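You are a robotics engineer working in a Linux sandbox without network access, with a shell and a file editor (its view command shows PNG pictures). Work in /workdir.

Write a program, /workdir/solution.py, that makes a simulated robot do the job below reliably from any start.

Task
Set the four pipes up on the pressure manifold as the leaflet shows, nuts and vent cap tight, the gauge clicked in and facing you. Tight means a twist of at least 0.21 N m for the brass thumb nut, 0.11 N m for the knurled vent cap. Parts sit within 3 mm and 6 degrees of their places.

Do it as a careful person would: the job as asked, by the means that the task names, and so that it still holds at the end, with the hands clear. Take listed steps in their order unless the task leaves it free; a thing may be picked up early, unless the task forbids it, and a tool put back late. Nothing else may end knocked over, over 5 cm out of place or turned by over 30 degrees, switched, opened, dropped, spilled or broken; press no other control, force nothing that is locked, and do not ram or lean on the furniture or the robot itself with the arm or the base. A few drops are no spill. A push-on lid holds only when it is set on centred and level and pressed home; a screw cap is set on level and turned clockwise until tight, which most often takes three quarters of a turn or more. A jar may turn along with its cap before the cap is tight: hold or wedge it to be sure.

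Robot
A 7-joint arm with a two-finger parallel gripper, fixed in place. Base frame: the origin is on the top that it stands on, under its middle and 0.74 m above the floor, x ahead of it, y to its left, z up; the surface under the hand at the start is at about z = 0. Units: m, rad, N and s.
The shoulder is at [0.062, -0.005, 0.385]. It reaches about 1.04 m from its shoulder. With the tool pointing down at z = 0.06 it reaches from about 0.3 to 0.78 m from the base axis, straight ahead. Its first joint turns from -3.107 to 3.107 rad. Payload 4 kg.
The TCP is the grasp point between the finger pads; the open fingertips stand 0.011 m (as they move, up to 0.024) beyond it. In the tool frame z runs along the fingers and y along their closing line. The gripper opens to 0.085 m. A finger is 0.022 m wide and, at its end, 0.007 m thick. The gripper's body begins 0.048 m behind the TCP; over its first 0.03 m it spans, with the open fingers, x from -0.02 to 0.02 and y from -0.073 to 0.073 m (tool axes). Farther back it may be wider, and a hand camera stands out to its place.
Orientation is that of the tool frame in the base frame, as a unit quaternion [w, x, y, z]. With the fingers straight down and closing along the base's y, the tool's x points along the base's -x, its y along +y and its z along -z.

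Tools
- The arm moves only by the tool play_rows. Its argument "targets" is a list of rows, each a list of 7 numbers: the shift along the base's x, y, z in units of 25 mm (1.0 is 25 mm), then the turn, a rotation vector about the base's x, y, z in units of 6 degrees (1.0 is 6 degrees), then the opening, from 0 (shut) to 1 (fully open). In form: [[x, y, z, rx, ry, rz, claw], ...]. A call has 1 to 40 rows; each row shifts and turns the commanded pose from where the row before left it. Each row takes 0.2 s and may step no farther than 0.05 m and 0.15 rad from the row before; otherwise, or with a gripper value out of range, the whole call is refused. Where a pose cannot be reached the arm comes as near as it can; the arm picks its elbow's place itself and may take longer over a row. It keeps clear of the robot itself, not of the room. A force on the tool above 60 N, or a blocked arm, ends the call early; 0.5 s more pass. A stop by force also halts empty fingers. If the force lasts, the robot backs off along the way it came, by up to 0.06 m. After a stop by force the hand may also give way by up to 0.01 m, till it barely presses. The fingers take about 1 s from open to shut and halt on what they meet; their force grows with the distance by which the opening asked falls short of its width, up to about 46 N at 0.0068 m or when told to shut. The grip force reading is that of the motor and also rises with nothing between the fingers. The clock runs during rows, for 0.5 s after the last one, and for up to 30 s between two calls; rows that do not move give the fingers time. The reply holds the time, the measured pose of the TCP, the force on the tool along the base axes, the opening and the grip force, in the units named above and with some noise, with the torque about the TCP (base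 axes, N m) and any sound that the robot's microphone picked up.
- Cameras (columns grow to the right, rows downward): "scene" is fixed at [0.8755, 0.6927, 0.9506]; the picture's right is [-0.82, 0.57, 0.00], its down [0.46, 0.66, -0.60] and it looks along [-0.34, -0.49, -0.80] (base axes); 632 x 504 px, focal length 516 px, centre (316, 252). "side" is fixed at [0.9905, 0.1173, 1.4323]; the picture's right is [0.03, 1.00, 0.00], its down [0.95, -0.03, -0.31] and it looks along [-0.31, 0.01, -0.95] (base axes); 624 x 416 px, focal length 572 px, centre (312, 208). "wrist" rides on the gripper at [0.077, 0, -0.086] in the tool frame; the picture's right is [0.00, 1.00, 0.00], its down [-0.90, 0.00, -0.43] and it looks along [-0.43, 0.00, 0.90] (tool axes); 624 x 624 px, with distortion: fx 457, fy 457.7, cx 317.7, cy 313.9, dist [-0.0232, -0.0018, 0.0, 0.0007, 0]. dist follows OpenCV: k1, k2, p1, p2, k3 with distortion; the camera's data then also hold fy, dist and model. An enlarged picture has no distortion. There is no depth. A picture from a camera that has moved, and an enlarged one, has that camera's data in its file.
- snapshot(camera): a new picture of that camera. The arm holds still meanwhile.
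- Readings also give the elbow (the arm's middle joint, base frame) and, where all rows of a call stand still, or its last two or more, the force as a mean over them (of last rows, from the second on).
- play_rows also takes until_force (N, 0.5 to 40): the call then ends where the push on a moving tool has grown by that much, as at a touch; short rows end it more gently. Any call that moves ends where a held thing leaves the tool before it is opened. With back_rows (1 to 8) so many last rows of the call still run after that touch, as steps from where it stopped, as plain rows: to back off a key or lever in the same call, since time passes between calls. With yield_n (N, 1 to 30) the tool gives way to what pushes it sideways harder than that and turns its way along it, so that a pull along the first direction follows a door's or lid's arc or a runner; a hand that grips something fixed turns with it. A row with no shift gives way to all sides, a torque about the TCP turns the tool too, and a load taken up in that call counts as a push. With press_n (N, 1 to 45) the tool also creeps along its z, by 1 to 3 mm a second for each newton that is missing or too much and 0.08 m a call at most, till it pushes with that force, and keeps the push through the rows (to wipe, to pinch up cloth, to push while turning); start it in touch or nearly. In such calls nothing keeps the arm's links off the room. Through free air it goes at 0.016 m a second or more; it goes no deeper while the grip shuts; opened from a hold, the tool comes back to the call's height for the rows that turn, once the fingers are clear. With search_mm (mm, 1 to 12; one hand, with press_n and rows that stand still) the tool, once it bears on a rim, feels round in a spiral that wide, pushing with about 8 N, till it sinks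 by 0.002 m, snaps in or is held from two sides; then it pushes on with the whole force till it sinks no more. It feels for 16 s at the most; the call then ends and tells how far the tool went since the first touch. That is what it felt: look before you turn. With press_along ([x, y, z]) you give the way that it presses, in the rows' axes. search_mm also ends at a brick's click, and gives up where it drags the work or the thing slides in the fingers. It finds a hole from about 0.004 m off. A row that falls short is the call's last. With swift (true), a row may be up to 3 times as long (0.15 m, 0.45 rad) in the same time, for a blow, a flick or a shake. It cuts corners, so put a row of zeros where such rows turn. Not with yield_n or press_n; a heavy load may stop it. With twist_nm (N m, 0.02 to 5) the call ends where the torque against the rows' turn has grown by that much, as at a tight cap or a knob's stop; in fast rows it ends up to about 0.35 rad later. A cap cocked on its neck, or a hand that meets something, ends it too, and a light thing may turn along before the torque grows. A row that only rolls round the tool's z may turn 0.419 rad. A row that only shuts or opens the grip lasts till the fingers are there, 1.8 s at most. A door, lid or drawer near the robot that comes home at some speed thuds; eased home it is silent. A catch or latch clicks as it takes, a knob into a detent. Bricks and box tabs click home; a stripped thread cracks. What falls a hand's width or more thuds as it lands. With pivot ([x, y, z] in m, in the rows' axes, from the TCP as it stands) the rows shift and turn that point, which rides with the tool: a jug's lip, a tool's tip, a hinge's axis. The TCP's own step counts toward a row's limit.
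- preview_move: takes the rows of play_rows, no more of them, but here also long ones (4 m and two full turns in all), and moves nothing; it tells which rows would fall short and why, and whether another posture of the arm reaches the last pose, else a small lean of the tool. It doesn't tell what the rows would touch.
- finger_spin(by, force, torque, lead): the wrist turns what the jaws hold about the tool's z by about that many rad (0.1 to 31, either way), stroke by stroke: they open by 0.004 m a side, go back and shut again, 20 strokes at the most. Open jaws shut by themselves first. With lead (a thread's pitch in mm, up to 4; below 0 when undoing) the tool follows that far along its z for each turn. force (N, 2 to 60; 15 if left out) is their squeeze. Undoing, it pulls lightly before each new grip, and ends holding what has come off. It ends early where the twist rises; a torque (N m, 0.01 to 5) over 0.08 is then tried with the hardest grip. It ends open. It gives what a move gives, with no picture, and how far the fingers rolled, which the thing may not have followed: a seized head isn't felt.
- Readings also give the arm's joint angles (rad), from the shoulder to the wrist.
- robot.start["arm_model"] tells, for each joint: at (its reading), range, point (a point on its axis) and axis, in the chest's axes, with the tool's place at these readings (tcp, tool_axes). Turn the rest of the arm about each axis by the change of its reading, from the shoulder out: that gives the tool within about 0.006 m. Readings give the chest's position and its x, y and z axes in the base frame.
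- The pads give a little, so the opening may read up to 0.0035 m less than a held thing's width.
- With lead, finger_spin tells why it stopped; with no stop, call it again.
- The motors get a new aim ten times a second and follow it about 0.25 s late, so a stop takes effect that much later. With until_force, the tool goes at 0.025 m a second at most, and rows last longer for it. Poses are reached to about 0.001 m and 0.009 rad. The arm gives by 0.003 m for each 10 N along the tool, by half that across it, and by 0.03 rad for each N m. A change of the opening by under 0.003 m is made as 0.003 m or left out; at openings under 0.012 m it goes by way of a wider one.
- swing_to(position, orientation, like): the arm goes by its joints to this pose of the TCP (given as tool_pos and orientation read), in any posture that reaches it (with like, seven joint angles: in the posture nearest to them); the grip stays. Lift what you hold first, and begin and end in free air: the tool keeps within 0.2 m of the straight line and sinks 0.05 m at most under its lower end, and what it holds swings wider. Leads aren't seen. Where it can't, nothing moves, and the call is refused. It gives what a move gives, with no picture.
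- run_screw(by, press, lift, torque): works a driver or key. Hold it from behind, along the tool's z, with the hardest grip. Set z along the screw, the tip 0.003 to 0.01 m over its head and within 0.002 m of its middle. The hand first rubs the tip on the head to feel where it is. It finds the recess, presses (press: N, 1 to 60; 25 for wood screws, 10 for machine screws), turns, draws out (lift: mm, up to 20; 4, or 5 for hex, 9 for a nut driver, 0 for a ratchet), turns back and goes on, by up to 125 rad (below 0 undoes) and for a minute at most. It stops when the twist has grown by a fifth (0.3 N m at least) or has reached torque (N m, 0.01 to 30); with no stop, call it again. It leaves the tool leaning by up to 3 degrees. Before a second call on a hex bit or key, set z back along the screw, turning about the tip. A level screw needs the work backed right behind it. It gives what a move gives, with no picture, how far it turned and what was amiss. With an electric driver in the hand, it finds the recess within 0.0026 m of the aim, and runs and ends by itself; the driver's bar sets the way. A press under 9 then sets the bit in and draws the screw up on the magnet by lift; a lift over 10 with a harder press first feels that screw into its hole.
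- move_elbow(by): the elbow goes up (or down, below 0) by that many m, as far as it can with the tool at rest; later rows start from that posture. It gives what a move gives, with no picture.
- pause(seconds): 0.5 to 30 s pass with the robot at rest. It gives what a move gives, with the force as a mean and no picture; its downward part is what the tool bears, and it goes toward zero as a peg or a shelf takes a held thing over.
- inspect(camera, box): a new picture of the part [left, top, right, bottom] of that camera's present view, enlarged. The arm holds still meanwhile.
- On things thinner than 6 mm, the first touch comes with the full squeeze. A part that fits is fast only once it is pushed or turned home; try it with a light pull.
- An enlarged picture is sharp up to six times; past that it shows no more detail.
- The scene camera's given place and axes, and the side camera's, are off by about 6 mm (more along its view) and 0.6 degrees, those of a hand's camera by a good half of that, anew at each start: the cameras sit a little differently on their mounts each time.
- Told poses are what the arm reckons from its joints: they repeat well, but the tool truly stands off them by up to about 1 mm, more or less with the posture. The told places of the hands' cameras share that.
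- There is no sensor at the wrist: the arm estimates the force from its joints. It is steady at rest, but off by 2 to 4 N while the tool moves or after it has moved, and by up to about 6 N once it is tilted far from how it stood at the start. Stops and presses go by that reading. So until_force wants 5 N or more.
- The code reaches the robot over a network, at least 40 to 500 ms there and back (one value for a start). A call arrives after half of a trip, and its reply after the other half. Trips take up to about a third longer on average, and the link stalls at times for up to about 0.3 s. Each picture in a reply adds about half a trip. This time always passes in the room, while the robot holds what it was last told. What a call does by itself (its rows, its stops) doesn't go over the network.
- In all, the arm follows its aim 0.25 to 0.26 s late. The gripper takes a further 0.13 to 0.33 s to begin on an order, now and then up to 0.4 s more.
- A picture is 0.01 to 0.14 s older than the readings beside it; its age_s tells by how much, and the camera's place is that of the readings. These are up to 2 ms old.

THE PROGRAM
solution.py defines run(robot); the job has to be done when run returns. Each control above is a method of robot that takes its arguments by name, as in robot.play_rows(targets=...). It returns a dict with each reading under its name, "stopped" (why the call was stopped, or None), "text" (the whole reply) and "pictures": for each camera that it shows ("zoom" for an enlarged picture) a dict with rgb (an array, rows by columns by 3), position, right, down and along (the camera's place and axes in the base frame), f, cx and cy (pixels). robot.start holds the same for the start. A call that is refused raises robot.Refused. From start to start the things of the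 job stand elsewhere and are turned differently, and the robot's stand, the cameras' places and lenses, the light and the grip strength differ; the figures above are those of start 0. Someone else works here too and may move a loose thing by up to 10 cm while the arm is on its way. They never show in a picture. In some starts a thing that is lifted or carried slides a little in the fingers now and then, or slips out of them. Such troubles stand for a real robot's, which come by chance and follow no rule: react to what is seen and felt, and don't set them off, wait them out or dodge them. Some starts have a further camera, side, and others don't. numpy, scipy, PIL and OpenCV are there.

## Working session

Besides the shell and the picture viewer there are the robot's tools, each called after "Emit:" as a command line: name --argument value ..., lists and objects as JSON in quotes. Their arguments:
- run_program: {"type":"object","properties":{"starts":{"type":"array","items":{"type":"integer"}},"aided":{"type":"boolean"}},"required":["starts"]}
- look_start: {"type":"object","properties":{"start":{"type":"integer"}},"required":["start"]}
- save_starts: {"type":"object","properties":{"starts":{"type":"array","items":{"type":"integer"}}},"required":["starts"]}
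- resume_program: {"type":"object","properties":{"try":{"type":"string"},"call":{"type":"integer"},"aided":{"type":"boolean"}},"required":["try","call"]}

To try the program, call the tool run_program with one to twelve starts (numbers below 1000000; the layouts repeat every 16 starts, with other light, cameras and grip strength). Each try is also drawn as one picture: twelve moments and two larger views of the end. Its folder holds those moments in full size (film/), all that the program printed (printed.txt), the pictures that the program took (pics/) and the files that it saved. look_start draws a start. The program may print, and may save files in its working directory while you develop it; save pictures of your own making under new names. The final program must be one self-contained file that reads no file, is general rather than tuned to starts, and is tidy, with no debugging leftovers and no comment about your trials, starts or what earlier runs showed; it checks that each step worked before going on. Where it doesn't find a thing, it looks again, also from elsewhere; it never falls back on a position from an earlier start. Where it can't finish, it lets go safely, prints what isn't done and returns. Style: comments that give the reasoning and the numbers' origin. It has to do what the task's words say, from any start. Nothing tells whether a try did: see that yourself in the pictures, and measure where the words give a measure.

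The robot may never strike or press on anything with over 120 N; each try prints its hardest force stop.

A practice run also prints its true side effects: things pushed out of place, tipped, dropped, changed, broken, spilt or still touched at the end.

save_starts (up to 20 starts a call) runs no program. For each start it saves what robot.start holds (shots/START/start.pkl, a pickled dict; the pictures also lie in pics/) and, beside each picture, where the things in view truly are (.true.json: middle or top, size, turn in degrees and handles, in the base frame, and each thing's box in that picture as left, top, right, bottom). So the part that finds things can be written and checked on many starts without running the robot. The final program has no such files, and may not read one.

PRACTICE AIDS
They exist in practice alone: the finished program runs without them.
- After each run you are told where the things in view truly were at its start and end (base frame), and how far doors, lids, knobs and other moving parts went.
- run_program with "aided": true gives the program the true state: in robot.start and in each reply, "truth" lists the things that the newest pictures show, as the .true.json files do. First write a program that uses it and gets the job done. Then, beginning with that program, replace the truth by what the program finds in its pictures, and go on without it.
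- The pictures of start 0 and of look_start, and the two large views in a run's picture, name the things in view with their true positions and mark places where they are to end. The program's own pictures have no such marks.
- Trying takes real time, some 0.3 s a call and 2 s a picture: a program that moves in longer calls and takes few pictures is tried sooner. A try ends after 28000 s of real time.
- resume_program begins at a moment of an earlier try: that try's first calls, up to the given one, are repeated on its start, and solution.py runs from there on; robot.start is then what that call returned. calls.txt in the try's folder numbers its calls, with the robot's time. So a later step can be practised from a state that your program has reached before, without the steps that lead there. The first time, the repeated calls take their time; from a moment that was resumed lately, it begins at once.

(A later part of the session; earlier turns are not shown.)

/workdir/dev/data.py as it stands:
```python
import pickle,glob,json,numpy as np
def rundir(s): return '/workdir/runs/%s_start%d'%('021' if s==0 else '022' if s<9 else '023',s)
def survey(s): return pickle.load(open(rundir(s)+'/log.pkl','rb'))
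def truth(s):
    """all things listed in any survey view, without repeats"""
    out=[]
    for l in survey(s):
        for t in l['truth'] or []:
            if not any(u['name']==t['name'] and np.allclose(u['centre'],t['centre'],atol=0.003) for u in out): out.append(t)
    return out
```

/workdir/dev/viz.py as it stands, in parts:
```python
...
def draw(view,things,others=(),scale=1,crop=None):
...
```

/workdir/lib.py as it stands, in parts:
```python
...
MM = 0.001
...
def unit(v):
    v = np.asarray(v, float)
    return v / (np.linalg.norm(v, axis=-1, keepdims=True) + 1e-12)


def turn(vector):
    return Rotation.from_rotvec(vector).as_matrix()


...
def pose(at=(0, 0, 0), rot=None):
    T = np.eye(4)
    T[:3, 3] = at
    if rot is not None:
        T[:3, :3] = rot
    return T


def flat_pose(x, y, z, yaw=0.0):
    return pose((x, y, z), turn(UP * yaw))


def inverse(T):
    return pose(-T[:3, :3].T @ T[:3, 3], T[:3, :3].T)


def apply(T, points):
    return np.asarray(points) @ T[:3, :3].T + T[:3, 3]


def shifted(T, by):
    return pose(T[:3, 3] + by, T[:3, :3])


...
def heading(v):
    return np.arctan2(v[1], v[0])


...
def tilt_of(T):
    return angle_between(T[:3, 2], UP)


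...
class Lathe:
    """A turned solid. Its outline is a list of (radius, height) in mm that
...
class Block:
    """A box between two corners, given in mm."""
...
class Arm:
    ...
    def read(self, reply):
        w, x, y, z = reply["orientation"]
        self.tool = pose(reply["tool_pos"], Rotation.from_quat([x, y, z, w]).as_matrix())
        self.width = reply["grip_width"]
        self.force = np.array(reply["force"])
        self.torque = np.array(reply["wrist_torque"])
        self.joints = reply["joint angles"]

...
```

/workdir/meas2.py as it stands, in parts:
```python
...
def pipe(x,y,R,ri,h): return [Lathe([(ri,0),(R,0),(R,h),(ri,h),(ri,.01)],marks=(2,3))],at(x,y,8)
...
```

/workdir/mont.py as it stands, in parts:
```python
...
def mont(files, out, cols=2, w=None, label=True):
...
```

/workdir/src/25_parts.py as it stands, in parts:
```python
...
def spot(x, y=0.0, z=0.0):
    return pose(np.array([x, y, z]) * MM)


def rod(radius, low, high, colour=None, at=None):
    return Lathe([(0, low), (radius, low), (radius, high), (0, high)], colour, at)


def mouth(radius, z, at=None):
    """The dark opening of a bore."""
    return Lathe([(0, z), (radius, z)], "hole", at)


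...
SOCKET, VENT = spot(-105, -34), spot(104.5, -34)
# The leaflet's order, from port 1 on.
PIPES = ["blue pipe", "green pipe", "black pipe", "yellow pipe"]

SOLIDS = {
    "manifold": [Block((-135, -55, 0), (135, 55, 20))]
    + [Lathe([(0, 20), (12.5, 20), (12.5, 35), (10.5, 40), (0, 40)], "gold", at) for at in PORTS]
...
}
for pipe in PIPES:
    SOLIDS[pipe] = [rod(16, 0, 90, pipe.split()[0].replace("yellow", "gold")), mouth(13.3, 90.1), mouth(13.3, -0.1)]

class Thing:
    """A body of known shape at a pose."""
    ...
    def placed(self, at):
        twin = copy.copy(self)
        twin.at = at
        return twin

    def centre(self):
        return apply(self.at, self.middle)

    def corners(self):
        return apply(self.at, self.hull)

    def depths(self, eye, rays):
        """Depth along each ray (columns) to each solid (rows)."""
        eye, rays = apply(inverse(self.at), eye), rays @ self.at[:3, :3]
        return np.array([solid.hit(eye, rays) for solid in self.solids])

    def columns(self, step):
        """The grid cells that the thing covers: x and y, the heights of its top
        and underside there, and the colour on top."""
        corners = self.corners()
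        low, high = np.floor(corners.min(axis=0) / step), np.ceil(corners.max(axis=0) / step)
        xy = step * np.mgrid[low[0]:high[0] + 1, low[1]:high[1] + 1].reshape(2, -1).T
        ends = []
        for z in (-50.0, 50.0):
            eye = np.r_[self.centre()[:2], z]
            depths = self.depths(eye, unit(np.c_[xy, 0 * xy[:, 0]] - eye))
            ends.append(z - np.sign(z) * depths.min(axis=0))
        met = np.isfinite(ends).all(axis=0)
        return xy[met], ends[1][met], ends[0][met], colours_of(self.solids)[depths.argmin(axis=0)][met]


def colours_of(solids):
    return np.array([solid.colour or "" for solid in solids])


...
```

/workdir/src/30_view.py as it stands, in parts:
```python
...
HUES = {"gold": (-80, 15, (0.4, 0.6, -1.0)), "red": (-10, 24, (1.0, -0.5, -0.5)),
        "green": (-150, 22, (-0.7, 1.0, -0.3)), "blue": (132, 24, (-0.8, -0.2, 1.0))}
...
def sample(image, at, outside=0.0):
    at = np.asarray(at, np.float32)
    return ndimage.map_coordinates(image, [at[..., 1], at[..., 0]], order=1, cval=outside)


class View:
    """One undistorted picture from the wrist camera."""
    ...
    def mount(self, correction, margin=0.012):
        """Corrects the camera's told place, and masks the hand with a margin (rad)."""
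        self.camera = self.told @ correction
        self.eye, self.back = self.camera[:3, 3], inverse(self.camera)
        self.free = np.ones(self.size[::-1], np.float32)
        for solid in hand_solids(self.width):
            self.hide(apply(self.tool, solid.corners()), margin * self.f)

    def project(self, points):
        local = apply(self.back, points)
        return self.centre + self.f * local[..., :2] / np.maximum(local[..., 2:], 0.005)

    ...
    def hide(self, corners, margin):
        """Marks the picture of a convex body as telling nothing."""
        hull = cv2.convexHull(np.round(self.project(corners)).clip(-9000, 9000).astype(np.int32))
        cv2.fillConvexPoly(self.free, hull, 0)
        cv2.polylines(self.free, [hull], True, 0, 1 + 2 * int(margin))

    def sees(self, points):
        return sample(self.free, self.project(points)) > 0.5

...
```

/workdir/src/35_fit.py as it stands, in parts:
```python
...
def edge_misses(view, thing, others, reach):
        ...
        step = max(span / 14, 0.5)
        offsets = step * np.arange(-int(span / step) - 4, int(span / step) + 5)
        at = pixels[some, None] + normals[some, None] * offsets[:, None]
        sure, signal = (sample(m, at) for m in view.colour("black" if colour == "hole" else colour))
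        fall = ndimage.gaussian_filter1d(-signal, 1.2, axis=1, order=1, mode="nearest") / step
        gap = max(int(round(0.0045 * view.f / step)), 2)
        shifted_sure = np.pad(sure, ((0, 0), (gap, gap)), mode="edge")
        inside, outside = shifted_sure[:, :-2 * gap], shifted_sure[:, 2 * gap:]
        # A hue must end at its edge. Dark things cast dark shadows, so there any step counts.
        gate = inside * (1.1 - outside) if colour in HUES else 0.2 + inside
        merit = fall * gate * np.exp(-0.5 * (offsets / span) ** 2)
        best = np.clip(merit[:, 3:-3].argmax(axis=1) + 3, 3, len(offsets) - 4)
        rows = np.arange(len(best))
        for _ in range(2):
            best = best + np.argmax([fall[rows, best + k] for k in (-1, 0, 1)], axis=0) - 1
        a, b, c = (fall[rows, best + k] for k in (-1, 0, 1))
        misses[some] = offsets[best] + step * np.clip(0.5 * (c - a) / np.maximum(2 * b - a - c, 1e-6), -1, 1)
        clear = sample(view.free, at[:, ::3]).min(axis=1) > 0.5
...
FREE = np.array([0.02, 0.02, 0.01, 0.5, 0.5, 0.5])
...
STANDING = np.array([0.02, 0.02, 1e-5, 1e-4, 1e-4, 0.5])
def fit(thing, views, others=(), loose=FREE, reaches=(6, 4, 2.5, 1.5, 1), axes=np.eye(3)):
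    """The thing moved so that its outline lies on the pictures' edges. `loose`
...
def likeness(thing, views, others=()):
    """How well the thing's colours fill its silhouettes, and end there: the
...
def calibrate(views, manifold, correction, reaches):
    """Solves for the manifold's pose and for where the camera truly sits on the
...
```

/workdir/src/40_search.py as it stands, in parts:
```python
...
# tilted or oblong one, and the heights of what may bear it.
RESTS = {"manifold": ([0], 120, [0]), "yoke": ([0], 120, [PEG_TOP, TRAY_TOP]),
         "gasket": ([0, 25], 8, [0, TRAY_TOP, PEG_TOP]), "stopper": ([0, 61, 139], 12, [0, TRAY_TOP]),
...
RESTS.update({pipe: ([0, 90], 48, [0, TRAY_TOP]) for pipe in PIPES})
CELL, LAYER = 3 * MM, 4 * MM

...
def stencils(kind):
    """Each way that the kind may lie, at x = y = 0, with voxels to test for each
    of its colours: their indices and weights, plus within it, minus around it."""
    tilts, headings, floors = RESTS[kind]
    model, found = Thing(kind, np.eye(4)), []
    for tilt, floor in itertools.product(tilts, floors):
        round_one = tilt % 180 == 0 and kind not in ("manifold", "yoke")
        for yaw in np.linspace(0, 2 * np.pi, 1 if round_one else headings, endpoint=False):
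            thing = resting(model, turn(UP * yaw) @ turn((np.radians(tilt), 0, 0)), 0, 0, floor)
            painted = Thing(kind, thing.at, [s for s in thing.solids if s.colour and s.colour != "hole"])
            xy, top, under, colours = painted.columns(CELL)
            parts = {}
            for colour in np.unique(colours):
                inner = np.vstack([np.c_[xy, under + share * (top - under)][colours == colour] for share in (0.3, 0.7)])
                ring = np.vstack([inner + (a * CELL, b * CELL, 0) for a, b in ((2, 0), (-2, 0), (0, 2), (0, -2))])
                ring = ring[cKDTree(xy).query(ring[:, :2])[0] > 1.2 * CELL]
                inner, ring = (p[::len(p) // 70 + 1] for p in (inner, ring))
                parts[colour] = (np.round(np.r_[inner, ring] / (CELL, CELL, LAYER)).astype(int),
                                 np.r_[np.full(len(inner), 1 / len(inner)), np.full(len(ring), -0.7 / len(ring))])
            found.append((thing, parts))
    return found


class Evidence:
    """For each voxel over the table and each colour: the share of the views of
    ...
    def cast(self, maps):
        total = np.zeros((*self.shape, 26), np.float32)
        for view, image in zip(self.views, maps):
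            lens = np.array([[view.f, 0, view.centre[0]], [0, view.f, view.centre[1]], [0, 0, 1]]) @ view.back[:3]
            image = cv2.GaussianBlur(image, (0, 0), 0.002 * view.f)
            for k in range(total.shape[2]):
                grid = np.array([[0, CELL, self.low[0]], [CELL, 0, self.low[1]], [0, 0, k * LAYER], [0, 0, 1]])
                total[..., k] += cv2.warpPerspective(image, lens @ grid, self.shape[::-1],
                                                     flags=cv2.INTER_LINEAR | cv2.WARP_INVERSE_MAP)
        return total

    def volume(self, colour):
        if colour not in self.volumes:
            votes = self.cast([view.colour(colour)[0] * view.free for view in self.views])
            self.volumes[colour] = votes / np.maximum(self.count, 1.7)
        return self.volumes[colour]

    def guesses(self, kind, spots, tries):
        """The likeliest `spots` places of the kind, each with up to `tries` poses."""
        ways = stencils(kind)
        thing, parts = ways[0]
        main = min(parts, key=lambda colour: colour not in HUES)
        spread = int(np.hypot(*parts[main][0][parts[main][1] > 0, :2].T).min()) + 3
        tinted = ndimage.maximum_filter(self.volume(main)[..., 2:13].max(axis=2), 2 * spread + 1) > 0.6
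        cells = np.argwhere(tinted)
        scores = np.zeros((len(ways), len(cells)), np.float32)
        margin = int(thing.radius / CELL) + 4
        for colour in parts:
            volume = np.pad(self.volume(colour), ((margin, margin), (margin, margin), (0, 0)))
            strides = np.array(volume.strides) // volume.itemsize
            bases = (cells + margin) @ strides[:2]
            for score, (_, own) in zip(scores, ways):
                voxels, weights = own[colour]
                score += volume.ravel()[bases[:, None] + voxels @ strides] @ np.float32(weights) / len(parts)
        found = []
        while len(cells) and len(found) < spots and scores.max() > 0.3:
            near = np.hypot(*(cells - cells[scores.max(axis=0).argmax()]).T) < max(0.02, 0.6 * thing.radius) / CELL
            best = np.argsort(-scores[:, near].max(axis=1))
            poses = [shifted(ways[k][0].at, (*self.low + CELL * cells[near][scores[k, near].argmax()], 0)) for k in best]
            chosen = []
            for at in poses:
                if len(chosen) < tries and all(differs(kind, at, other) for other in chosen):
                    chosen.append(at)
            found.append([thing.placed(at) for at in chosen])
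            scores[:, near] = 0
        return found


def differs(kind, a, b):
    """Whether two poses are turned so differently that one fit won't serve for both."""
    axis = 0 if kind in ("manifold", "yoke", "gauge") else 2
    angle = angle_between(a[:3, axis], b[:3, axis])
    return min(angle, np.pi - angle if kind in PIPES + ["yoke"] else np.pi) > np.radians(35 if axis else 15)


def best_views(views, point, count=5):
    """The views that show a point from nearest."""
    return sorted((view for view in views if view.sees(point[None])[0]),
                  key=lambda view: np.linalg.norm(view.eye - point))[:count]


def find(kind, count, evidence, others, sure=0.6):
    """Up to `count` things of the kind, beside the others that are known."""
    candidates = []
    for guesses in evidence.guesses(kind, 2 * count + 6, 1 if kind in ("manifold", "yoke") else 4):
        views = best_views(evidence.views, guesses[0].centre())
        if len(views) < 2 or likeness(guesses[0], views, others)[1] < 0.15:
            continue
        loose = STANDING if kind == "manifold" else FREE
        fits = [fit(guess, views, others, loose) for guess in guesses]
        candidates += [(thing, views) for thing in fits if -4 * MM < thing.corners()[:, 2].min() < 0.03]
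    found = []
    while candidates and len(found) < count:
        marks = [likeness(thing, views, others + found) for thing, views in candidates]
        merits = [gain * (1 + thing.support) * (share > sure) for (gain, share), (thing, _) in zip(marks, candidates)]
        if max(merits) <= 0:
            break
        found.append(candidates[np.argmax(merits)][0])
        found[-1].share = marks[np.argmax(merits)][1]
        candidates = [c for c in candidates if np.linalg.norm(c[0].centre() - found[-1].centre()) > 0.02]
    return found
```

View /workdir/dbg/a.png

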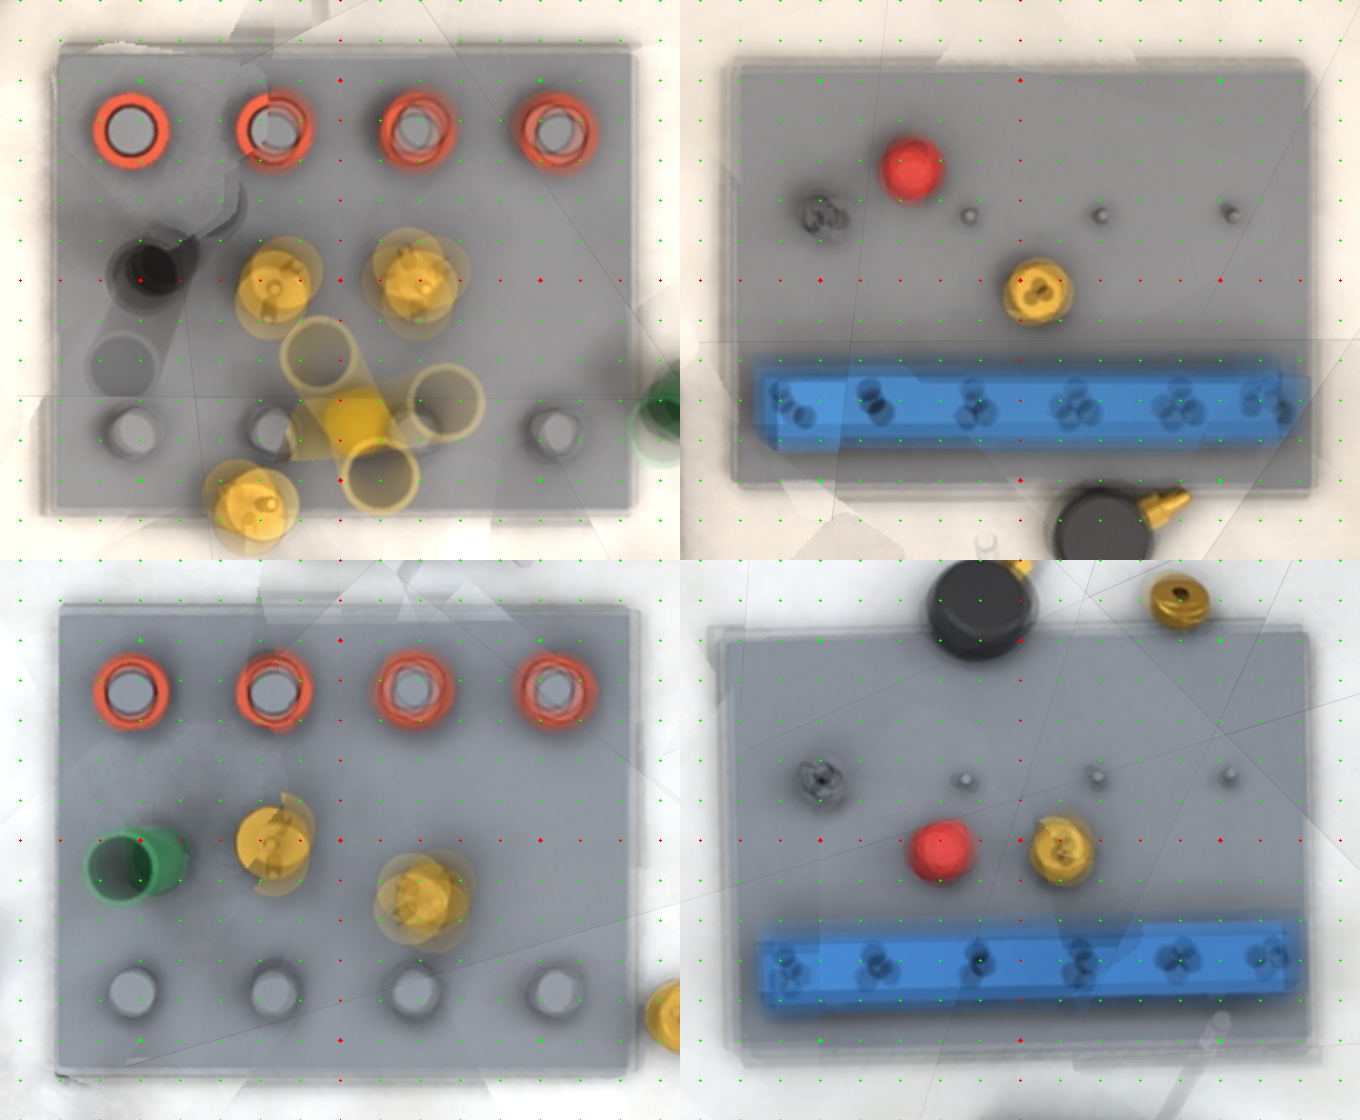

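```bash
cd /workdir && python3 - <<'E'
p='src/25_parts.py'; s=open(p).read()
s=s.replace('''SOLIDS = {
''','''# The leaflet is an A3 sheet that slopes at 59 degrees, faces -y and has its
# foot on the x axis. It is known by coloured patches of its drawings.
SHEET = pose(rot=turn((np.radians(59), 0, 0)))
DRAWN_PIPES = [SHEET @ spot(u, v) for u, v in ((-5, 80), (12.6, 77), (30, 74), (48, 71))]
PEGS = [spot(x, 75) for x in (-105, -35, 35, 105)]
HOLDER = spot(-100, 32)

SOLIDS = {
    "leaflet": [Block((-212, 0, -6), (212, 312, -0.2), None, SHEET), Block((-212, 0, 0), (212, 215, 4)),
                Block((100, 71, 0), (181, 85, 0.2), "blue", SHEET),
                Block((-42, -5, 0), (42, 5, 0.2), "blue", SHEET @ flat_pose(0.023, 0.096, 0, -0.19))]
    + [rod(r, 0, 0.2, colour, SHEET @ spot(u, v)) for r, colour, u, v in (
        (6.5, "gold", 92, 78), (6.5, "gold", 188, 78), (5.5, "red", 183, 55), (5.5, "red", 51, 50))],
    "gasket tray": [Block((-145, -115, 0), (145, 115, 8), "grey")]
    + [Lathe([(0, 8), (15, 8), (15, 20), (12, 20), (12, 24), (0, 24)], None, at) for at in PEGS]
    + [rod(11.5, 8, 22, None, spot(x, -75)) for x in (-105, -35, 35, 105)],
    "yoke tray": [Block((-145, -105, 0), (145, 105, 8), "grey"), Block((-135, -85, 8), (135, -45, 19.5)),
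                  rod(10.3, 8, 26, None, HOLDER), mouth(5.7, 26.1, HOLDER)]
    + [rod(4, 8, 22, None, spot(x, 32)) for x in (-27, 39, 105)],
''')
s=s.replace('''# The leaflet's order, from port 1 on.
PIPES = ["blue pipe", "green pipe", "black pipe", "yellow pipe"]
''','''PIPES = {"blue pipe": "blue", "green pipe": "green", "black pipe": "black", "yellow pipe": "gold"}
''')
s=s.replace('''for pipe in PIPES:
    SOLIDS[pipe] = [rod(16, 0, 90, pipe.split()[0].replace("yellow", "gold")), mouth(13.3, 90.1), mouth(13.3, -0.1)]''','''SOLIDS.update({pipe: [rod(16, 0, 90, colour), mouth(13.3, 90.1), mouth(13.3, -0.1)] for pipe, colour in PIPES.items()})''')
open(p,'w').write(s)
p='src/35_fit.py'; s=open(p).read()
s=s.replace("gate = inside * (1.1 - outside) if colour in HUES else 0.2 + inside",'gate = 0.2 + inside if colour in ("black", "hole") else inside * (1.1 - outside)')
s=s.replace("# A hue must end at its edge. Dark things","# A colour must end at its edge. But black things")
open(p,'w').write(s)
p='src/40_search.py'; s=open(p).read()
s=s.replace('''RESTS = {"manifold": ([0], 120, [0]), "yoke"''','''RESTS = {"leaflet": ([0], 120, [0]), "manifold": ([0], 120, [0]), "yoke"''')
s=s.replace('''kind not in ("manifold", "yoke")
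''','''kind not in OBLONG
''').replace('''CELL, LAYER =''','''OBLONG = ("leaflet", "manifold", "yoke", "gauge")
CELL, LAYER =''')
s=s.replace('''            painted = Thing(kind, thing.at, [s for s in thing.solids if s.colour and s.colour != "hole"])
            xy, top, under, colours = painted.columns(CELL)
            parts = {}
            for colour in np.unique(colours):
                inner = np.vstack([np.c_[xy, under + share * (top - under)][colours == colour] for share in (0.3, 0.7)])
''','''            parts = {}
            for colour in sorted(set(colours_of(thing.solids)) - {"", "hole"}):
                xy, top, under = Thing(kind, thing.at, [s for s in thing.solids if s.colour == colour]).columns(CELL)
                inner = np.vstack([np.c_[xy, under + share * (top - under)] for share in (0.3, 0.7)])
''')
a=s.index("        ways = stencils(kind)"); b=s.index("def differs")
s=s[:a]+'''        ways = stencils(kind)
        margin = 2 * int(ways[0][0].radius / CELL) + 6
        volumes = {colour: np.pad(self.volume(colour), ((margin, margin), (margin, margin), (0, 0))) for colour in ways[0][1]}
        main = min(volumes, key=lambda colour: colour not in HUES)
        tinted = [np.argwhere(layer > 0.45) + margin for layer in np.moveaxis(self.volume(main), 2, 0)]
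        strides = np.array(volumes[main].strides) // volumes[main].itemsize
        pool = []
        for k, (_, parts) in enumerate(ways):
            # Only places that put one of two inner voxels on its colour are worth a test.
            inner = parts[main][0][parts[main][1] > 0]
            bases = np.unique(np.concatenate([(tinted[z] - (x, y)) @ strides[:2]
                                              for x, y, z in inner[[len(inner) // 5, -len(inner) // 3]]]))
            scores = sum(volumes[colour].ravel()[bases[:, None] + voxels @ strides] @ np.float32(weights)
                         for colour, (voxels, weights) in parts.items()) / len(parts)
            cells = np.c_[bases // strides[0], bases % strides[0] // strides[1]] - margin
            pool.append(np.c_[scores, np.full(len(bases), k), self.low + CELL * cells][scores > 0.25])
        pool = np.vstack(pool)
        pool, found = pool[np.argsort(-pool[:, 0])], []
        while len(pool) and len(found) < spots:
            near = np.hypot(*(pool[:, 2:] - pool[0, 2:]).T) < max(0.02, 0.6 * ways[0][0].radius)
            chosen = []
            for _, k, x, y in pool[near][np.sort(np.unique(pool[near, 1], return_index=True)[1])]:
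                thing = ways[int(k)][0]
                if len(chosen) < tries and all(differs(kind, thing.at, other.at) for other in chosen):
                    chosen.append(thing.placed(shifted(thing.at, (x, y, 0))))
            found.append(chosen)
            pool = pool[~near]
        return found


'''+s[b:]
s=s.replace('''    axis = 0 if kind in ("manifold", "yoke", "gauge") else 2
''','''    axis = 0 if kind in OBLONG else 2
''').replace('''kind in PIPES + ["yoke"]''','''kind in (*PIPES, "yoke")''')
s=s.replace('''1 if kind in ("manifold", "yoke") else 4''','''2 if kind in OBLONG else 5''').replace('''STANDING if kind == "manifold" else FREE''','''STANDING if kind in ("leaflet", "manifold") else FREE''')
s=s.replace("self.shape, 26)","self.shape, 28)")
s=s.replace('''        views = best_views(evidence.views, guesses[0].centre())
''','''        views = best_views(evidence.views, guesses[0])
''')
a=s.index("def best_views"); b=s.index("def find(")
s=s[:a]+'''def best_views(views, thing, count=6):
    """The views that show most of a thing's colours, and from nearest."""
    points = apply(thing.at, np.vstack([solid.corners()[::3] for solid in thing.solids if solid.colour]))
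    merits = [view.sees(points).mean() / np.linalg.norm(view.eye - points.mean(axis=0)) for view in views]
    return [views[k] for k in np.argsort(merits)[::-1][:count] if merits[k] > 0.3]


'''+s[b:]
s+='''

def find_tray(kind, row, offset, views, others):
    """A tray, from the pose of the row of parts that lies `offset` along its y."""
    fits = []
    for yaw in heading(row[:3, 0]) + np.radians([0, 180, -10, 10, 170, 190]):
        guess = Thing(kind, flat_pose(*row[:2, 3], 0, yaw) @ spot(0, -offset))
        some = best_views(views, guess)
        thing = fit(guess, some, others, STANDING * 3, (25, 15, 8, 4, 2, 1.5))
        fits.append((likeness(thing, some, others)[1] + thing.support - 5 * abs(
            apply(inverse(thing.at), row[:3, 3])[1] - offset * MM), thing))
    return max(fits, key=lambda pair: pair[0])[1]


def read_order(leaflet, views):
    """The pipes in the order in which the leaflet's large drawing shows them."""
    shown = np.zeros((4, 4))
    for k, at in enumerate(DRAWN_PIPES):
        points = apply(leaflet.at @ at, np.outer(np.arange(-9, 10, 3) * MM, (0, 1, 0)))
        for view in best_views(views, leaflet):
            pixels = view.project(points[view.sees(points)])
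            shown[k] += [sample(view.colour(colour)[0], pixels).sum() for colour in PIPES.values()]
    order = max(itertools.permutations(range(4)), key=lambda order: np.sqrt(shown[range(4), order]).sum())
    return [list(PIPES)[k] for k in order], shown[range(4), order].min()
'''
open(p,'w').write(s)
p='src/25_parts.py'; s=open(p).read()
s=s.replace('''x and y, the heights of its top
        and underside there, and the colour on top."""''','''x and y, and the heights of its
        top and its underside there."""''').replace(", colours_of(self.solids)[depths.argmin(axis=0)][met]","")
open(p,'w').write(s)
p='src/30_view.py'; s=open(p).read()
open(p,'w').write(s)
E
cat > dev/percep.py <<'E'
import sys,time; sys.path[:0]=['/workdir','/workdir/dev']
from data import *
from viz import *
def go(s,verbose=False):
    t0=time.time()
    V=[View(l['pic'],l['tool'],l['w']) for l in survey(s)]
    E=Evidence(V,(-0.1,-0.8),(1.05,0.8))
    m=find('manifold',1,E,[],0.3)[0]
    m,c=calibrate(best_views(V,m,8),m,np.eye(4),(5,3,2,1.5,1,1))
    for v in V: v.mount(c,0.02)
    E=Evidence(V,(-0.1,-0.8),(1.05,0.8))
    lf=find('leaflet',1,E,[m],0.2)
    known=[m]+lf; out='%d '%s
    if lf:
        l=lf[0]; o,q=read_order(l,V); rel=inverse(m.at)@l.at
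        out+='leaflet %.2f rel %s order %s %.0f'%(l.share,np.round(np.r_[rel[:2,3]*1e3,np.degrees(heading(rel[:3,0]))]),''.join(x[:3] for x in o),q)
        for v in V: v.hide(apply(l.at,l.solids[0].corners()),6)
    E=Evidence(V,(-0.1,-0.8),(1.05,0.8))
    T=truth(s); names={'gasket':'gasket','stopper':'stopper','nut':'nut','yoke':'yoke'}
    for kind,n in [('yoke',1),('gauge',1)]+[(p,1) for p in PIPES]+[('stopper',4),('nut',2),('gasket',4),('cap',1)]:
        f=find(kind,n,E,known,0.5); known+=f
        if len(f)<n: out+=' | MISSING %s'%kind
        for x in f:
            tt=[t for t in T if kind.split()[0] in t['name']]; tl=np.degrees(tilt_of(x.at))
            if tt:
                t=min(tt,key=lambda t:np.linalg.norm(t['centre']-x.centre())); e=np.linalg.norm(t['centre']-x.centre())*1e3
                et=abs(tl-t['tilt']) if 'pipe' not in kind else min(abs(tl-t['tilt']),abs(180-tl-t['tilt']))
                if e>4 or et>10 or x.share<0.75: out+=' | %s e%.0f tilt %.0f/%d sh%.2f'%(kind,e,tl,t['tilt'],x.share)
            else: out+=' | %s z%.0f t%.0f sh%.2f'%(kind,x.centre()[2]*1e3,tl,x.share)
    g=np.array([x.centre() for x in known if x.kind=='gasket'])
    row=flat_pose(*g.mean(0),heading(np.linalg.svd(g-g.mean(0))[2][0]))
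    t1=find_tray('gasket tray',row,75,V,known); t2=find_tray('yoke tray',[x for x in known if x.kind=='yoke'][0].at,-65,V,known)
    out+=' | trays %.2f %.2f %s'%(t1.support,t2.support,np.round(apply(inverse(t1.at),g.mean(0))*1e3))
    known+=[t1,t2]
    print(out,'%.0fs'%(time.time()-t0),flush=True)
    pickle.dump([(k.kind,k.at) for k in known]+[('corr',c)],open('/tmp/known%d.pkl'%s,'wb'))
    return V,known
if __name__=='__main__':
    for s in sys.argv[1:]: V,known=go(int(s))
E
python3 build.py dev/survey0.py && export OMP_NUM_THREADS=1 OPENBLAS_NUM_THREADS=1 && (python3 dev/percep.py 0 1 2 3 4 5 6 7 > /tmp/o1 2>&1 & python3 dev/percep.py 8 9 10 11 12 13 14 15 > /tmp/o2 2>&1; wait; cat /tmp/o1 /tmp/o2)
```

```text
0  | gauge z19 t91 sh0.96 | MISSING green pipe | black pipe e429 tilt 86/0 sh0.90 | MISSING gasket | cap z19 t10 sh0.96 | trays 0.69 0.64 [12. 75. 22.] 26s
1 leaflet 0.36 rel [ 59. 180.   3.] order blugreblayel 3 | gauge z10 t92 sh0.76 | blue pipe e4 tilt 1/0 sh0.69 | green pipe e4 tilt 1/0 sh0.57 | nut e2 tilt 11/0 sh0.84 | nut e4 tilt 13/0 sh0.78 | MISSING gasket | cap z14 t174 sh0.94 | trays 0.54 0.36 [35. 76. 23.] 23s
2 leaflet 0.38 rel [-40. 175.  -4.] order blugreblayel 12 | yoke e15 tilt 3/0 sh0.84 | gauge z15 t82 sh0.96 | MISSING blue pipe | green pipe e3 tilt 1/0 sh0.72 | black pipe e3 tilt 0/0 sh0.67 | stopper e6 tilt 160/0 sh0.89 | stopper e3 tilt 139/0 sh0.84 | nut e3 tilt 11/0 sh0.79 | cap z16 t173 sh0.95 | trays 0.44 0.64 [ 0. 75. 22.] 21s
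3 leaflet 0.39 rel [-31. 197.   6.] order blugreblayel 14 | gauge z12 t85 sh0.96 | green pipe e1 tilt 1/0 sh0.73 | stopper e4 tilt 156/0 sh0.85 | nut e1 tilt 11/0 sh0.83 | cap z9 t168 sh0.87 | trays 0.59 0.61 [ 0. 75. 23.] 22s
4  | yoke e5 tilt 1/0 sh0.99 | gauge z16 t87 sh0.90 | blue pipe e4 tilt 1/1 sh0.59 | green pipe e4 tilt 0/0 sh0.65 | black pipe e4 tilt 1/0 sh0.69 | stopper e5 tilt 6/2 sh0.92 | stopper e7 tilt 167/0 sh0.86 | stopper e9 tilt 150/0 sh0.81 | stopper e4 tilt 68/139 sh0.69 | nut e5 tilt 7/0 sh0.80 | nut e7 tilt 19/0 sh0.80 | gasket e4 tilt 2/0 sh0.96 | gasket e4 tilt 4/0 sh0.94 | gasket e5 tilt 2/0 sh0.90 | gasket e4 tilt 11/0 sh0.95 | cap z16 t170 sh0.94 | trays 0.47 0.42 [-0. 77. 21.] 23s
5 leaflet 0.53 rel [-85. 193.   5.] order blugreblayel 7 | yoke e16 tilt 17/0 sh0.78 | gauge z18 t90 sh0.94 | blue pipe e2 tilt 1/0 sh0.63 | green pipe e3 tilt 1/0 sh0.71 | stopper e4 tilt 13/0 sh0.86 | MISSING nut | cap z13 t173 sh0.95 | trays 0.53 0.64 [-0. 75. 23.] 24s
6  | gauge z16 t100 sh0.92 | blue pipe e4 tilt 0/0 sh0.52 | green pipe e5 tilt 1/0 sh0.71 | stopper e5 tilt 12/0 sh0.87 | stopper e5 tilt 159/0 sh0.86 | stopper e4 tilt 7/0 sh0.85 | stopper e4 tilt 5/0 sh0.80 | nut e12 tilt 169/0 sh0.90 | nut e2 tilt 13/0 sh0.75 | gasket e4 tilt 5/0 sh0.90 | gasket e4 tilt 3/0 sh0.92 | cap z15 t7 sh0.91 | trays 0.55 0.31 [-0. 75. 24.] 23s
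7 leaflet 0.42 rel [ -8. 164.   2.] order blugreblayel 0 | gauge z11 t92 sh0.94 | blue pipe e2 tilt 0/0 sh0.67 | MISSING green pipe | black pipe e2 tilt 0/0 sh0.69 | nut e2 tilt 13/0 sh0.81 | MISSING gasket | cap z14 t173 sh0.94 | trays 0.57 0.67 [35. 75. 23.] 22s
8  | gauge z18 t90 sh0.93 | blue pipe e2 tilt 1/0 sh0.69 | MISSING green pipe | black pipe e534 tilt 99/0 sh0.80 | stopper e5 tilt 5/0 sh0.91 | stopper e5 tilt 3/0 sh0.93 | stopper e2 tilt 40/0 sh0.83 | nut e5 tilt 12/0 sh0.75 | MISSING gasket | cap z20 t3 sh0.96 | trays 0.49 0.45 [11. 75. 21.] 26s
9  | gauge z10 t92 sh0.87 | green pipe e4 tilt 1/0 sh0.62 | black pipe e3 tilt 0/0 sh0.69 | stopper e4 tilt 2/0 sh0.87 | stopper e5 tilt 4/0 sh0.87 | stopper e5 tilt 5/0 sh0.87 | stopper e4 tilt 60/0 sh0.80 | nut e4 tilt 10/0 sh0.81 | nut e4 tilt 7/0 sh0.83 | cap z18 t5 sh0.96 | trays 0.50 0.53 [-0. 75. 22.] 21s
10 leaflet 0.63 rel [  5. 187.  -3.] order blugreblayel 0 | gauge z14 t84 sh0.95 | blue pipe e1 tilt 0/0 sh0.74 | green pipe e2 tilt 0/0 sh0.56 | nut e3 tilt 11/0 sh0.76 | MISSING gasket | cap z14 t174 sh0.94 | trays 0.69 0.63 [35. 76. 22.] 22s
11 leaflet 0.31 rel [-23. 174.  -0.] order blugreblayel 7 | gauge z14 t79 sh0.89 | MISSING blue pipe | green pipe e3 tilt 0/0 sh0.67 | stopper e4 tilt 9/0 sh0.87 | stopper e6 tilt 161/0 sh0.84 | nut e5 tilt 9/0 sh0.78 | nut e4 tilt 5/0 sh0.80 | gasket e4 tilt 2/0 sh0.89 | cap z16 t175 sh0.93 | trays 0.55 0.54 [-0. 75. 22.] 25s
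12 leaflet 0.24 rel [  7. 190.  -5.] order blugreblayel 7 | gauge z20 t89 sh0.91 | blue pipe e2 tilt 0/0 sh0.69 | black pipe e596 tilt 83/0 sh0.71 | stopper e5 tilt 162/0 sh0.87 | stopper e7 tilt 159/0 sh0.89 | cap z18 t172 sh0.94 | trays 0.57 0.57 [-0. 75. 21.] 24s
13 leaflet 0.78 rel [ 28. 176.  -2.] order blugreblayel 14 | gauge z17 t91 sh0.94 | MISSING blue pipe | green pipe e2 tilt 0/0 sh0.56 | black pipe e0 tilt 0/0 sh0.67 | stopper e4 tilt 161/0 sh0.85 | cap z14 t175 sh0.94 | trays 0.70 0.64 [ 0. 75. 22.] 23s
14 leaflet 0.59 rel [ -65. -244. -171.] order blugreblayel 10 | yoke e16 tilt 1/0 sh0.78 | gauge z13 t79 sh0.95 | blue pipe e3 tilt 0/0 sh0.70 | black pipe e3 tilt 3/0 sh0.70 | stopper e4 tilt 4/0 sh0.95 | cap z14 t175 sh0.97 | trays 0.49 0.45 [-0. 75. 21.] 24s
15 leaflet 0.23 rel [  8. 188.  -1.] order blugreblayel 7 | gauge z21 t92 sh0.90 | blue pipe e2 tilt 0/0 sh0.66 | stopper e6 tilt 148/0 sh0.85 | nut e5 tilt 16/0 sh0.76 | MISSING gasket | cap z15 t169 sh0.91 | trays 0.51 0.46 [12. 75. 22.] 22s
```

```bash
cd /workdir && cat > /tmp/t6.py <<'E'
import sys,time; sys.path[:0]=['/workdir','/workdir/dev']
from percep import *
s=int(sys.argv[1])
K=pickle.load(open('/tmp/known%d.pkl'%s,'rb')); c=K.pop()[1]; K=[Thing(*k) for k in K]
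V=[View(l['pic'],l['tool'],l['w']) for l in survey(s)]
for v in V: v.mount(c,0.02)
ims=[]
for kind in sys.argv[2:]:
    t=[k for k in K if k.kind==kind][0]
    bv=best_views(V,t,5)
    for v in bv: ims.append(draw(v,[t],K,5,(t.centre()*(1,1,0.5 if kind=='manifold' else 1),t.radius*(0.8 if kind=='manifold' else 1.25))))
    ims+=[np.zeros((9,9,3),np.uint8)]*(5-len(bv))
mont(ims,'/workdir/dbg/a.png',5,340)
E
python3 /tmp/t6.py 1 manifold "green pipe" stopper nut cap
```

```text
(no output)
```

View /workdir/dbg/a.png

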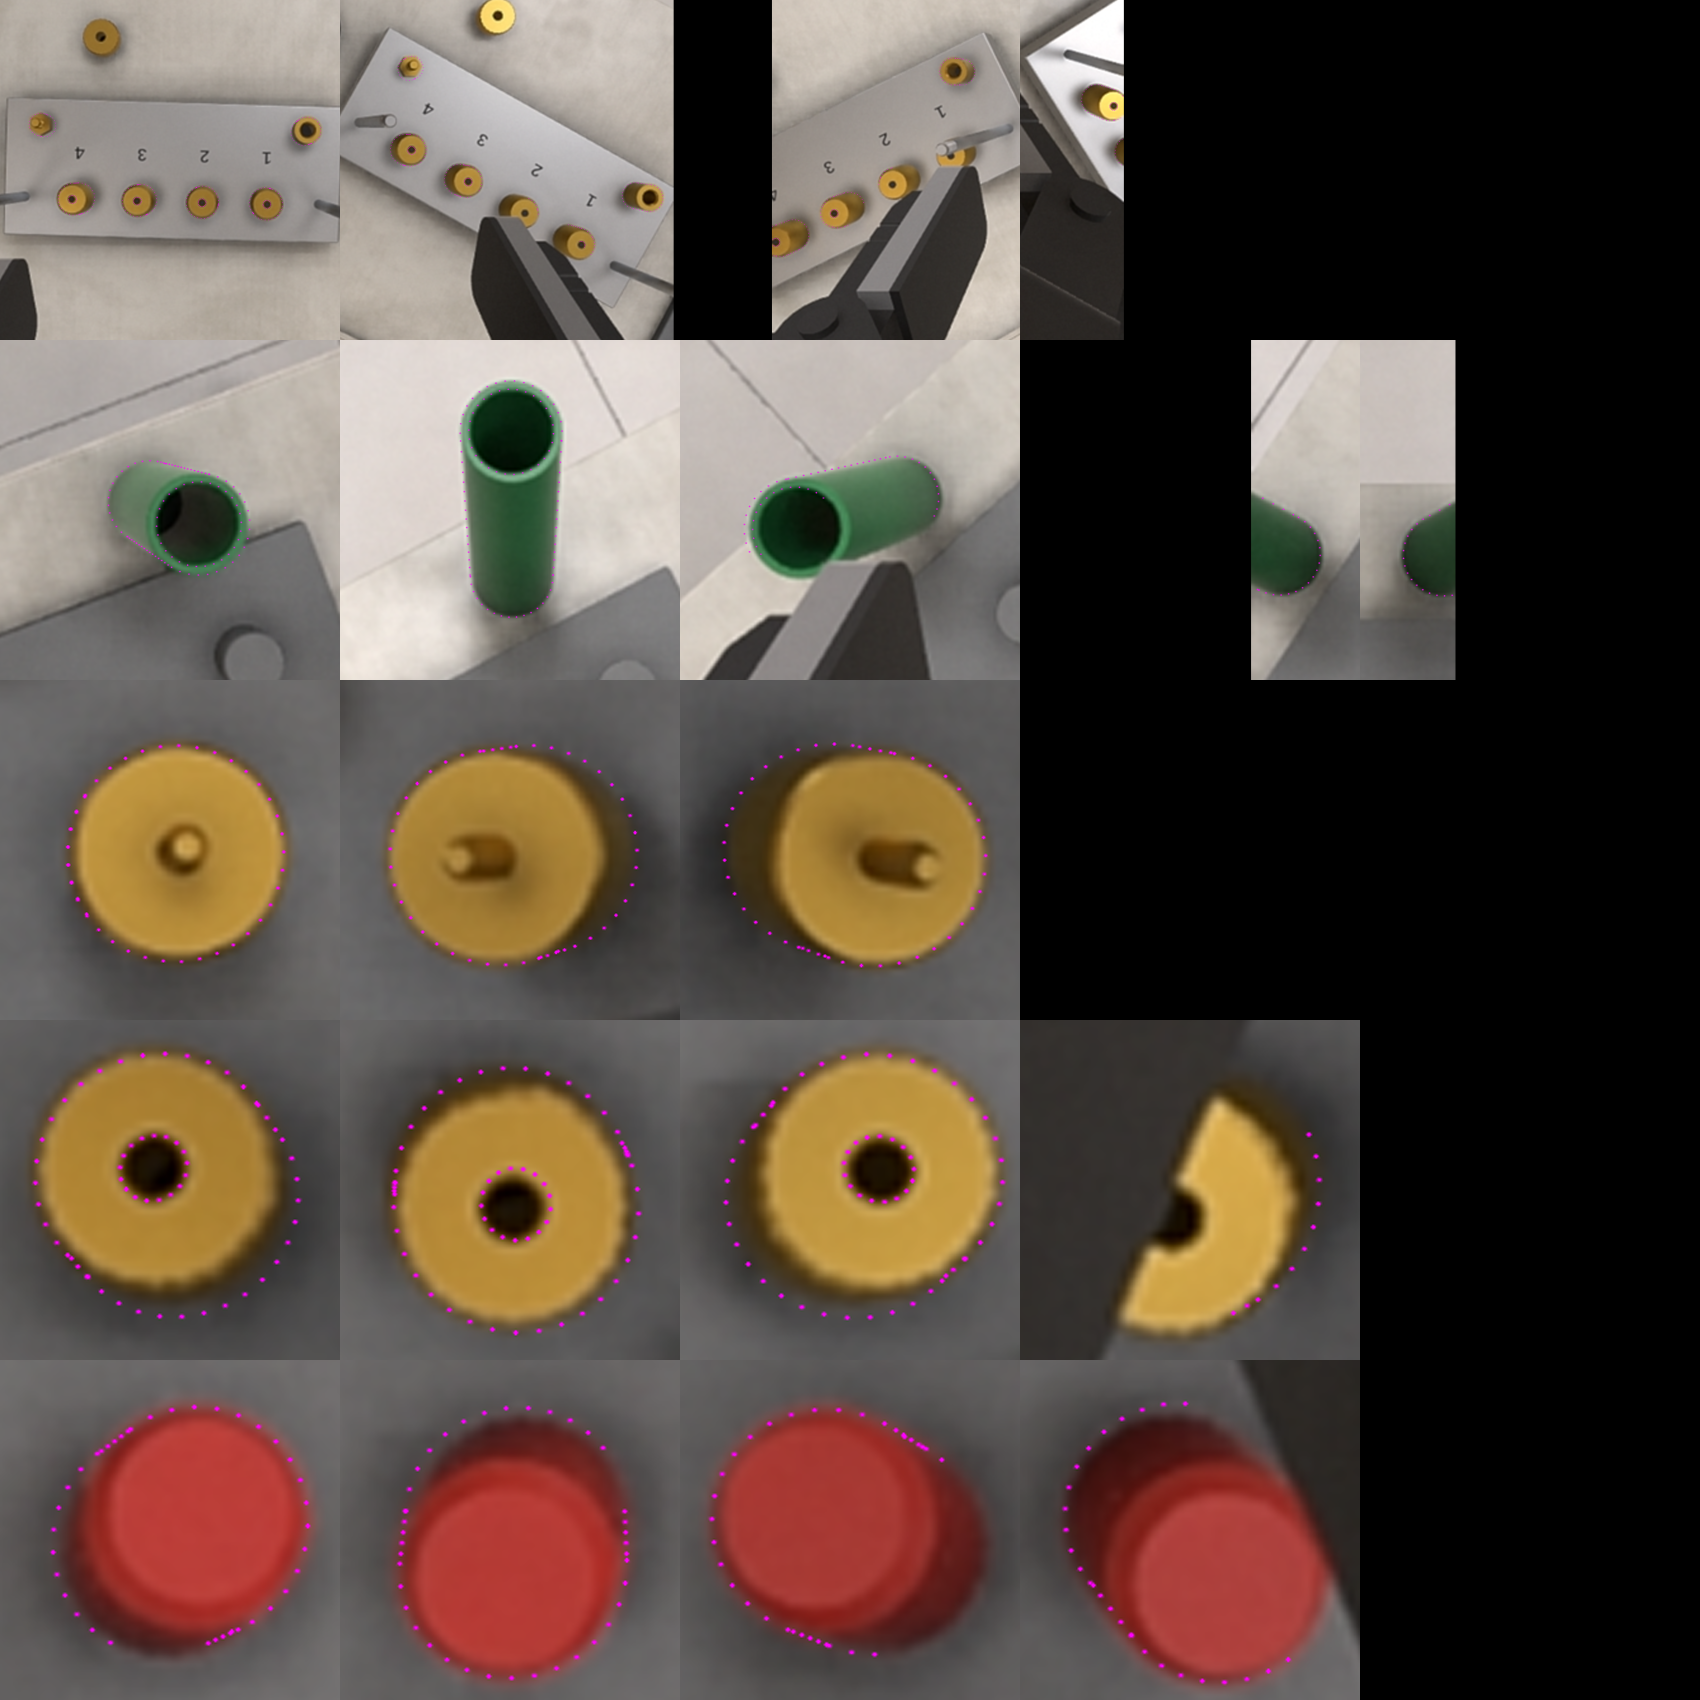

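```bash
cd /workdir && cat > /tmp/t7.py <<'E'
import sys,time; sys.path[:0]=['/workdir','/workdir/dev']
from percep import *
s=1
K=pickle.load(open('/tmp/known%d.pkl'%s,'rb')); c=K.pop()[1]; K=[Thing(*k) for k in K]
V=[View(l['pic'],l['tool'],l['w']) for l in survey(s)]
for v in V: v.mount(c,0.02)
for t in K:
  if 'pipe' in t.kind:
    for v in best_views(V,t):
        u=v.project(t.centre()[None]); print(t.kind,np.round(likeness(t,[v])[1],2),np.round(u),v.rgb[int(u[0,1])%624,int(u[0,0])%624],np.round(v.white), sample(v.colour(PIPES[t.kind])[0],u))
E
python3 /tmp/t7.py
```

```text
blue pipe 0.21 [[262. 320.]] [ 9 10 14] [224. 215. 210.] [0.]
blue pipe 0.55 [[530. 350.]] [ 49  66 107] [205. 197. 192.] [1.]
blue pipe 0.71 [[441.  50.]] [42 61 98] [216. 206. 196.] [1.]
blue pipe 0.76 [[85. 77.]] [ 44  66 112] [204. 195. 184.] [1.]
blue pipe 0.87 [[ -1. 388.]] [ 45  66 112] [206. 197. 192.] [0.]
green pipe 0.14 [[402. 347.]] [6 8 5] [205. 197. 192.] [0.00542746]
green pipe 0.58 [[314.  62.]] [39 79 48] [216. 206. 196.] [1.]
green pipe 0.46 [[141. 364.]] [ 61 105  69] [224. 215. 210.] [1.]
green pipe 0.75 [[-22. 148.]] [150 145 140] [204. 195. 184.] [0.]
green pipe 0.79 [[651. 146.]] [178 169 158] [189. 180. 172.] [0.]
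green pipe 0.96 [[653. 424.]] [178 170 161] [203. 195. 190.] [0.]
black pipe 0.99 [[373. 338.]] [4 3 4] [216. 206. 196.] [1.]
black pipe 0.93 [[578. 418.]] [25 21 20] [189. 180. 172.] [1.]
black pipe 1.0 [[158. 364.]] [42 41 40] [204. 195. 184.] [1.]
black pipe 1.0 [[-21. 489.]] [159 152 148] [220. 210. 199.] [0.]
yellow pipe 0.98 [[402. 208.]] [207 171  69] [216. 206. 196.] [1.]
yellow pipe 0.98 [[121. 235.]] [153 116  21] [204. 195. 184.] [1.]
yellow pipe 0.98 [[261. 488.]] [199 156  38] [224. 215. 210.] [1.]
yellow pipe 0.97 [[473. 507.]] [164 128  20] [205. 197. 192.] [1.]
```

```bash
cd /workdir && cat > /tmp/t7.py <<'E'
import sys,time; sys.path[:0]=['/workdir','/workdir/dev']
from percep import *
t=Thing('green pipe',np.eye(4)); eye=np.array([0.02,0,0.4]); r=unit(np.array([[0,0,0.09],[0.01,0,.09],[0.015,0,.09]])-eye)
print(t.depths(eye,r), colours_of(t.solids), [s.outline for s in t.solids])
E
python3 /tmp/t7.py; grep -n "def likeness" -A36 src/35_fit.py | grep -n "colour"
```

```text
[[0.31064449 0.31016125 0.31004032]
 [0.31054428 0.3100612         inf]
 [0.40093181 0.40030811        inf]] ['green' 'hole' 'hole'] [array([[0.   , 0.   ],
       [0.016, 0.   ],
       [0.016, 0.09 ],
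       [0.   , 0.09 ]]), array([[0.    , 0.0901],
       [0.0133, 0.0901]]), array([[ 0.    , -0.0001],
       [ 0.0133, -0.0001]])]
2:105-    """How well the thing's colours fill its silhouettes, and end there: the
6:109-    colours = colours_of(thing.solids)
17:120-        depth, colour = depths.min(axis=0).reshape(shape), colours[depths.argmin(axis=0)].reshape(shape)
18:121-        foreign, foreign_colour = (a.reshape(shape) for a in first_met(others, view.eye, rays))
21:124-        for name in set(colours) - {"", "hole"}:
22:125-            sure = sample(view.colour(name)[0], pixels)
23:126-            inside = body & (colour == name) & free & (depth < foreign + 2 * MM)
26:129-            gain += np.where(foreign_colour == name, np.minimum(value, 0.3), value)[inside].sum()
```

```bash
cd /workdir && cat > /tmp/t7.py <<'E'
import sys,time; sys.path[:0]=['/workdir','/workdir/dev']
from percep import *
s=1
K=pickle.load(open('/tmp/known%d.pkl'%s,'rb')); c=K.pop()[1]; K=[Thing(*k) for k in K]
V=[View(l['pic'],l['tool'],l['w']) for l in survey(s)]
for v in V: v.mount(c,0.02)
ims=[]
for t in K:
  if t.kind in('green pipe','blue pipe'):
    for v in best_views(V,t,2):
        ims.append(draw(v,[t],K,5,(t.centre(),t.radius*1.1)))
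        print(v.white, np.round(t.at,3)[2])
        v.rgb=np.repeat((v.colour(PIPES[t.kind])[0]*255).astype(np.uint8)[...,None],3,2)
        ims.append(draw(v,[t],K,5,(t.centre(),t.radius*1.1)))
mont(ims,'/workdir/dbg/a.png',4,340)
E
python3 /tmp/t7.py
```

```text
[224. 215. 210.] [ 0.015 -0.     1.     0.003]
[205. 197. 192.] [ 0.015 -0.     1.     0.003]
[205. 197. 192.] [ 0.016 -0.005  1.     0.003]
[216. 206. 196.] [ 0.016 -0.005  1.     0.003]
```

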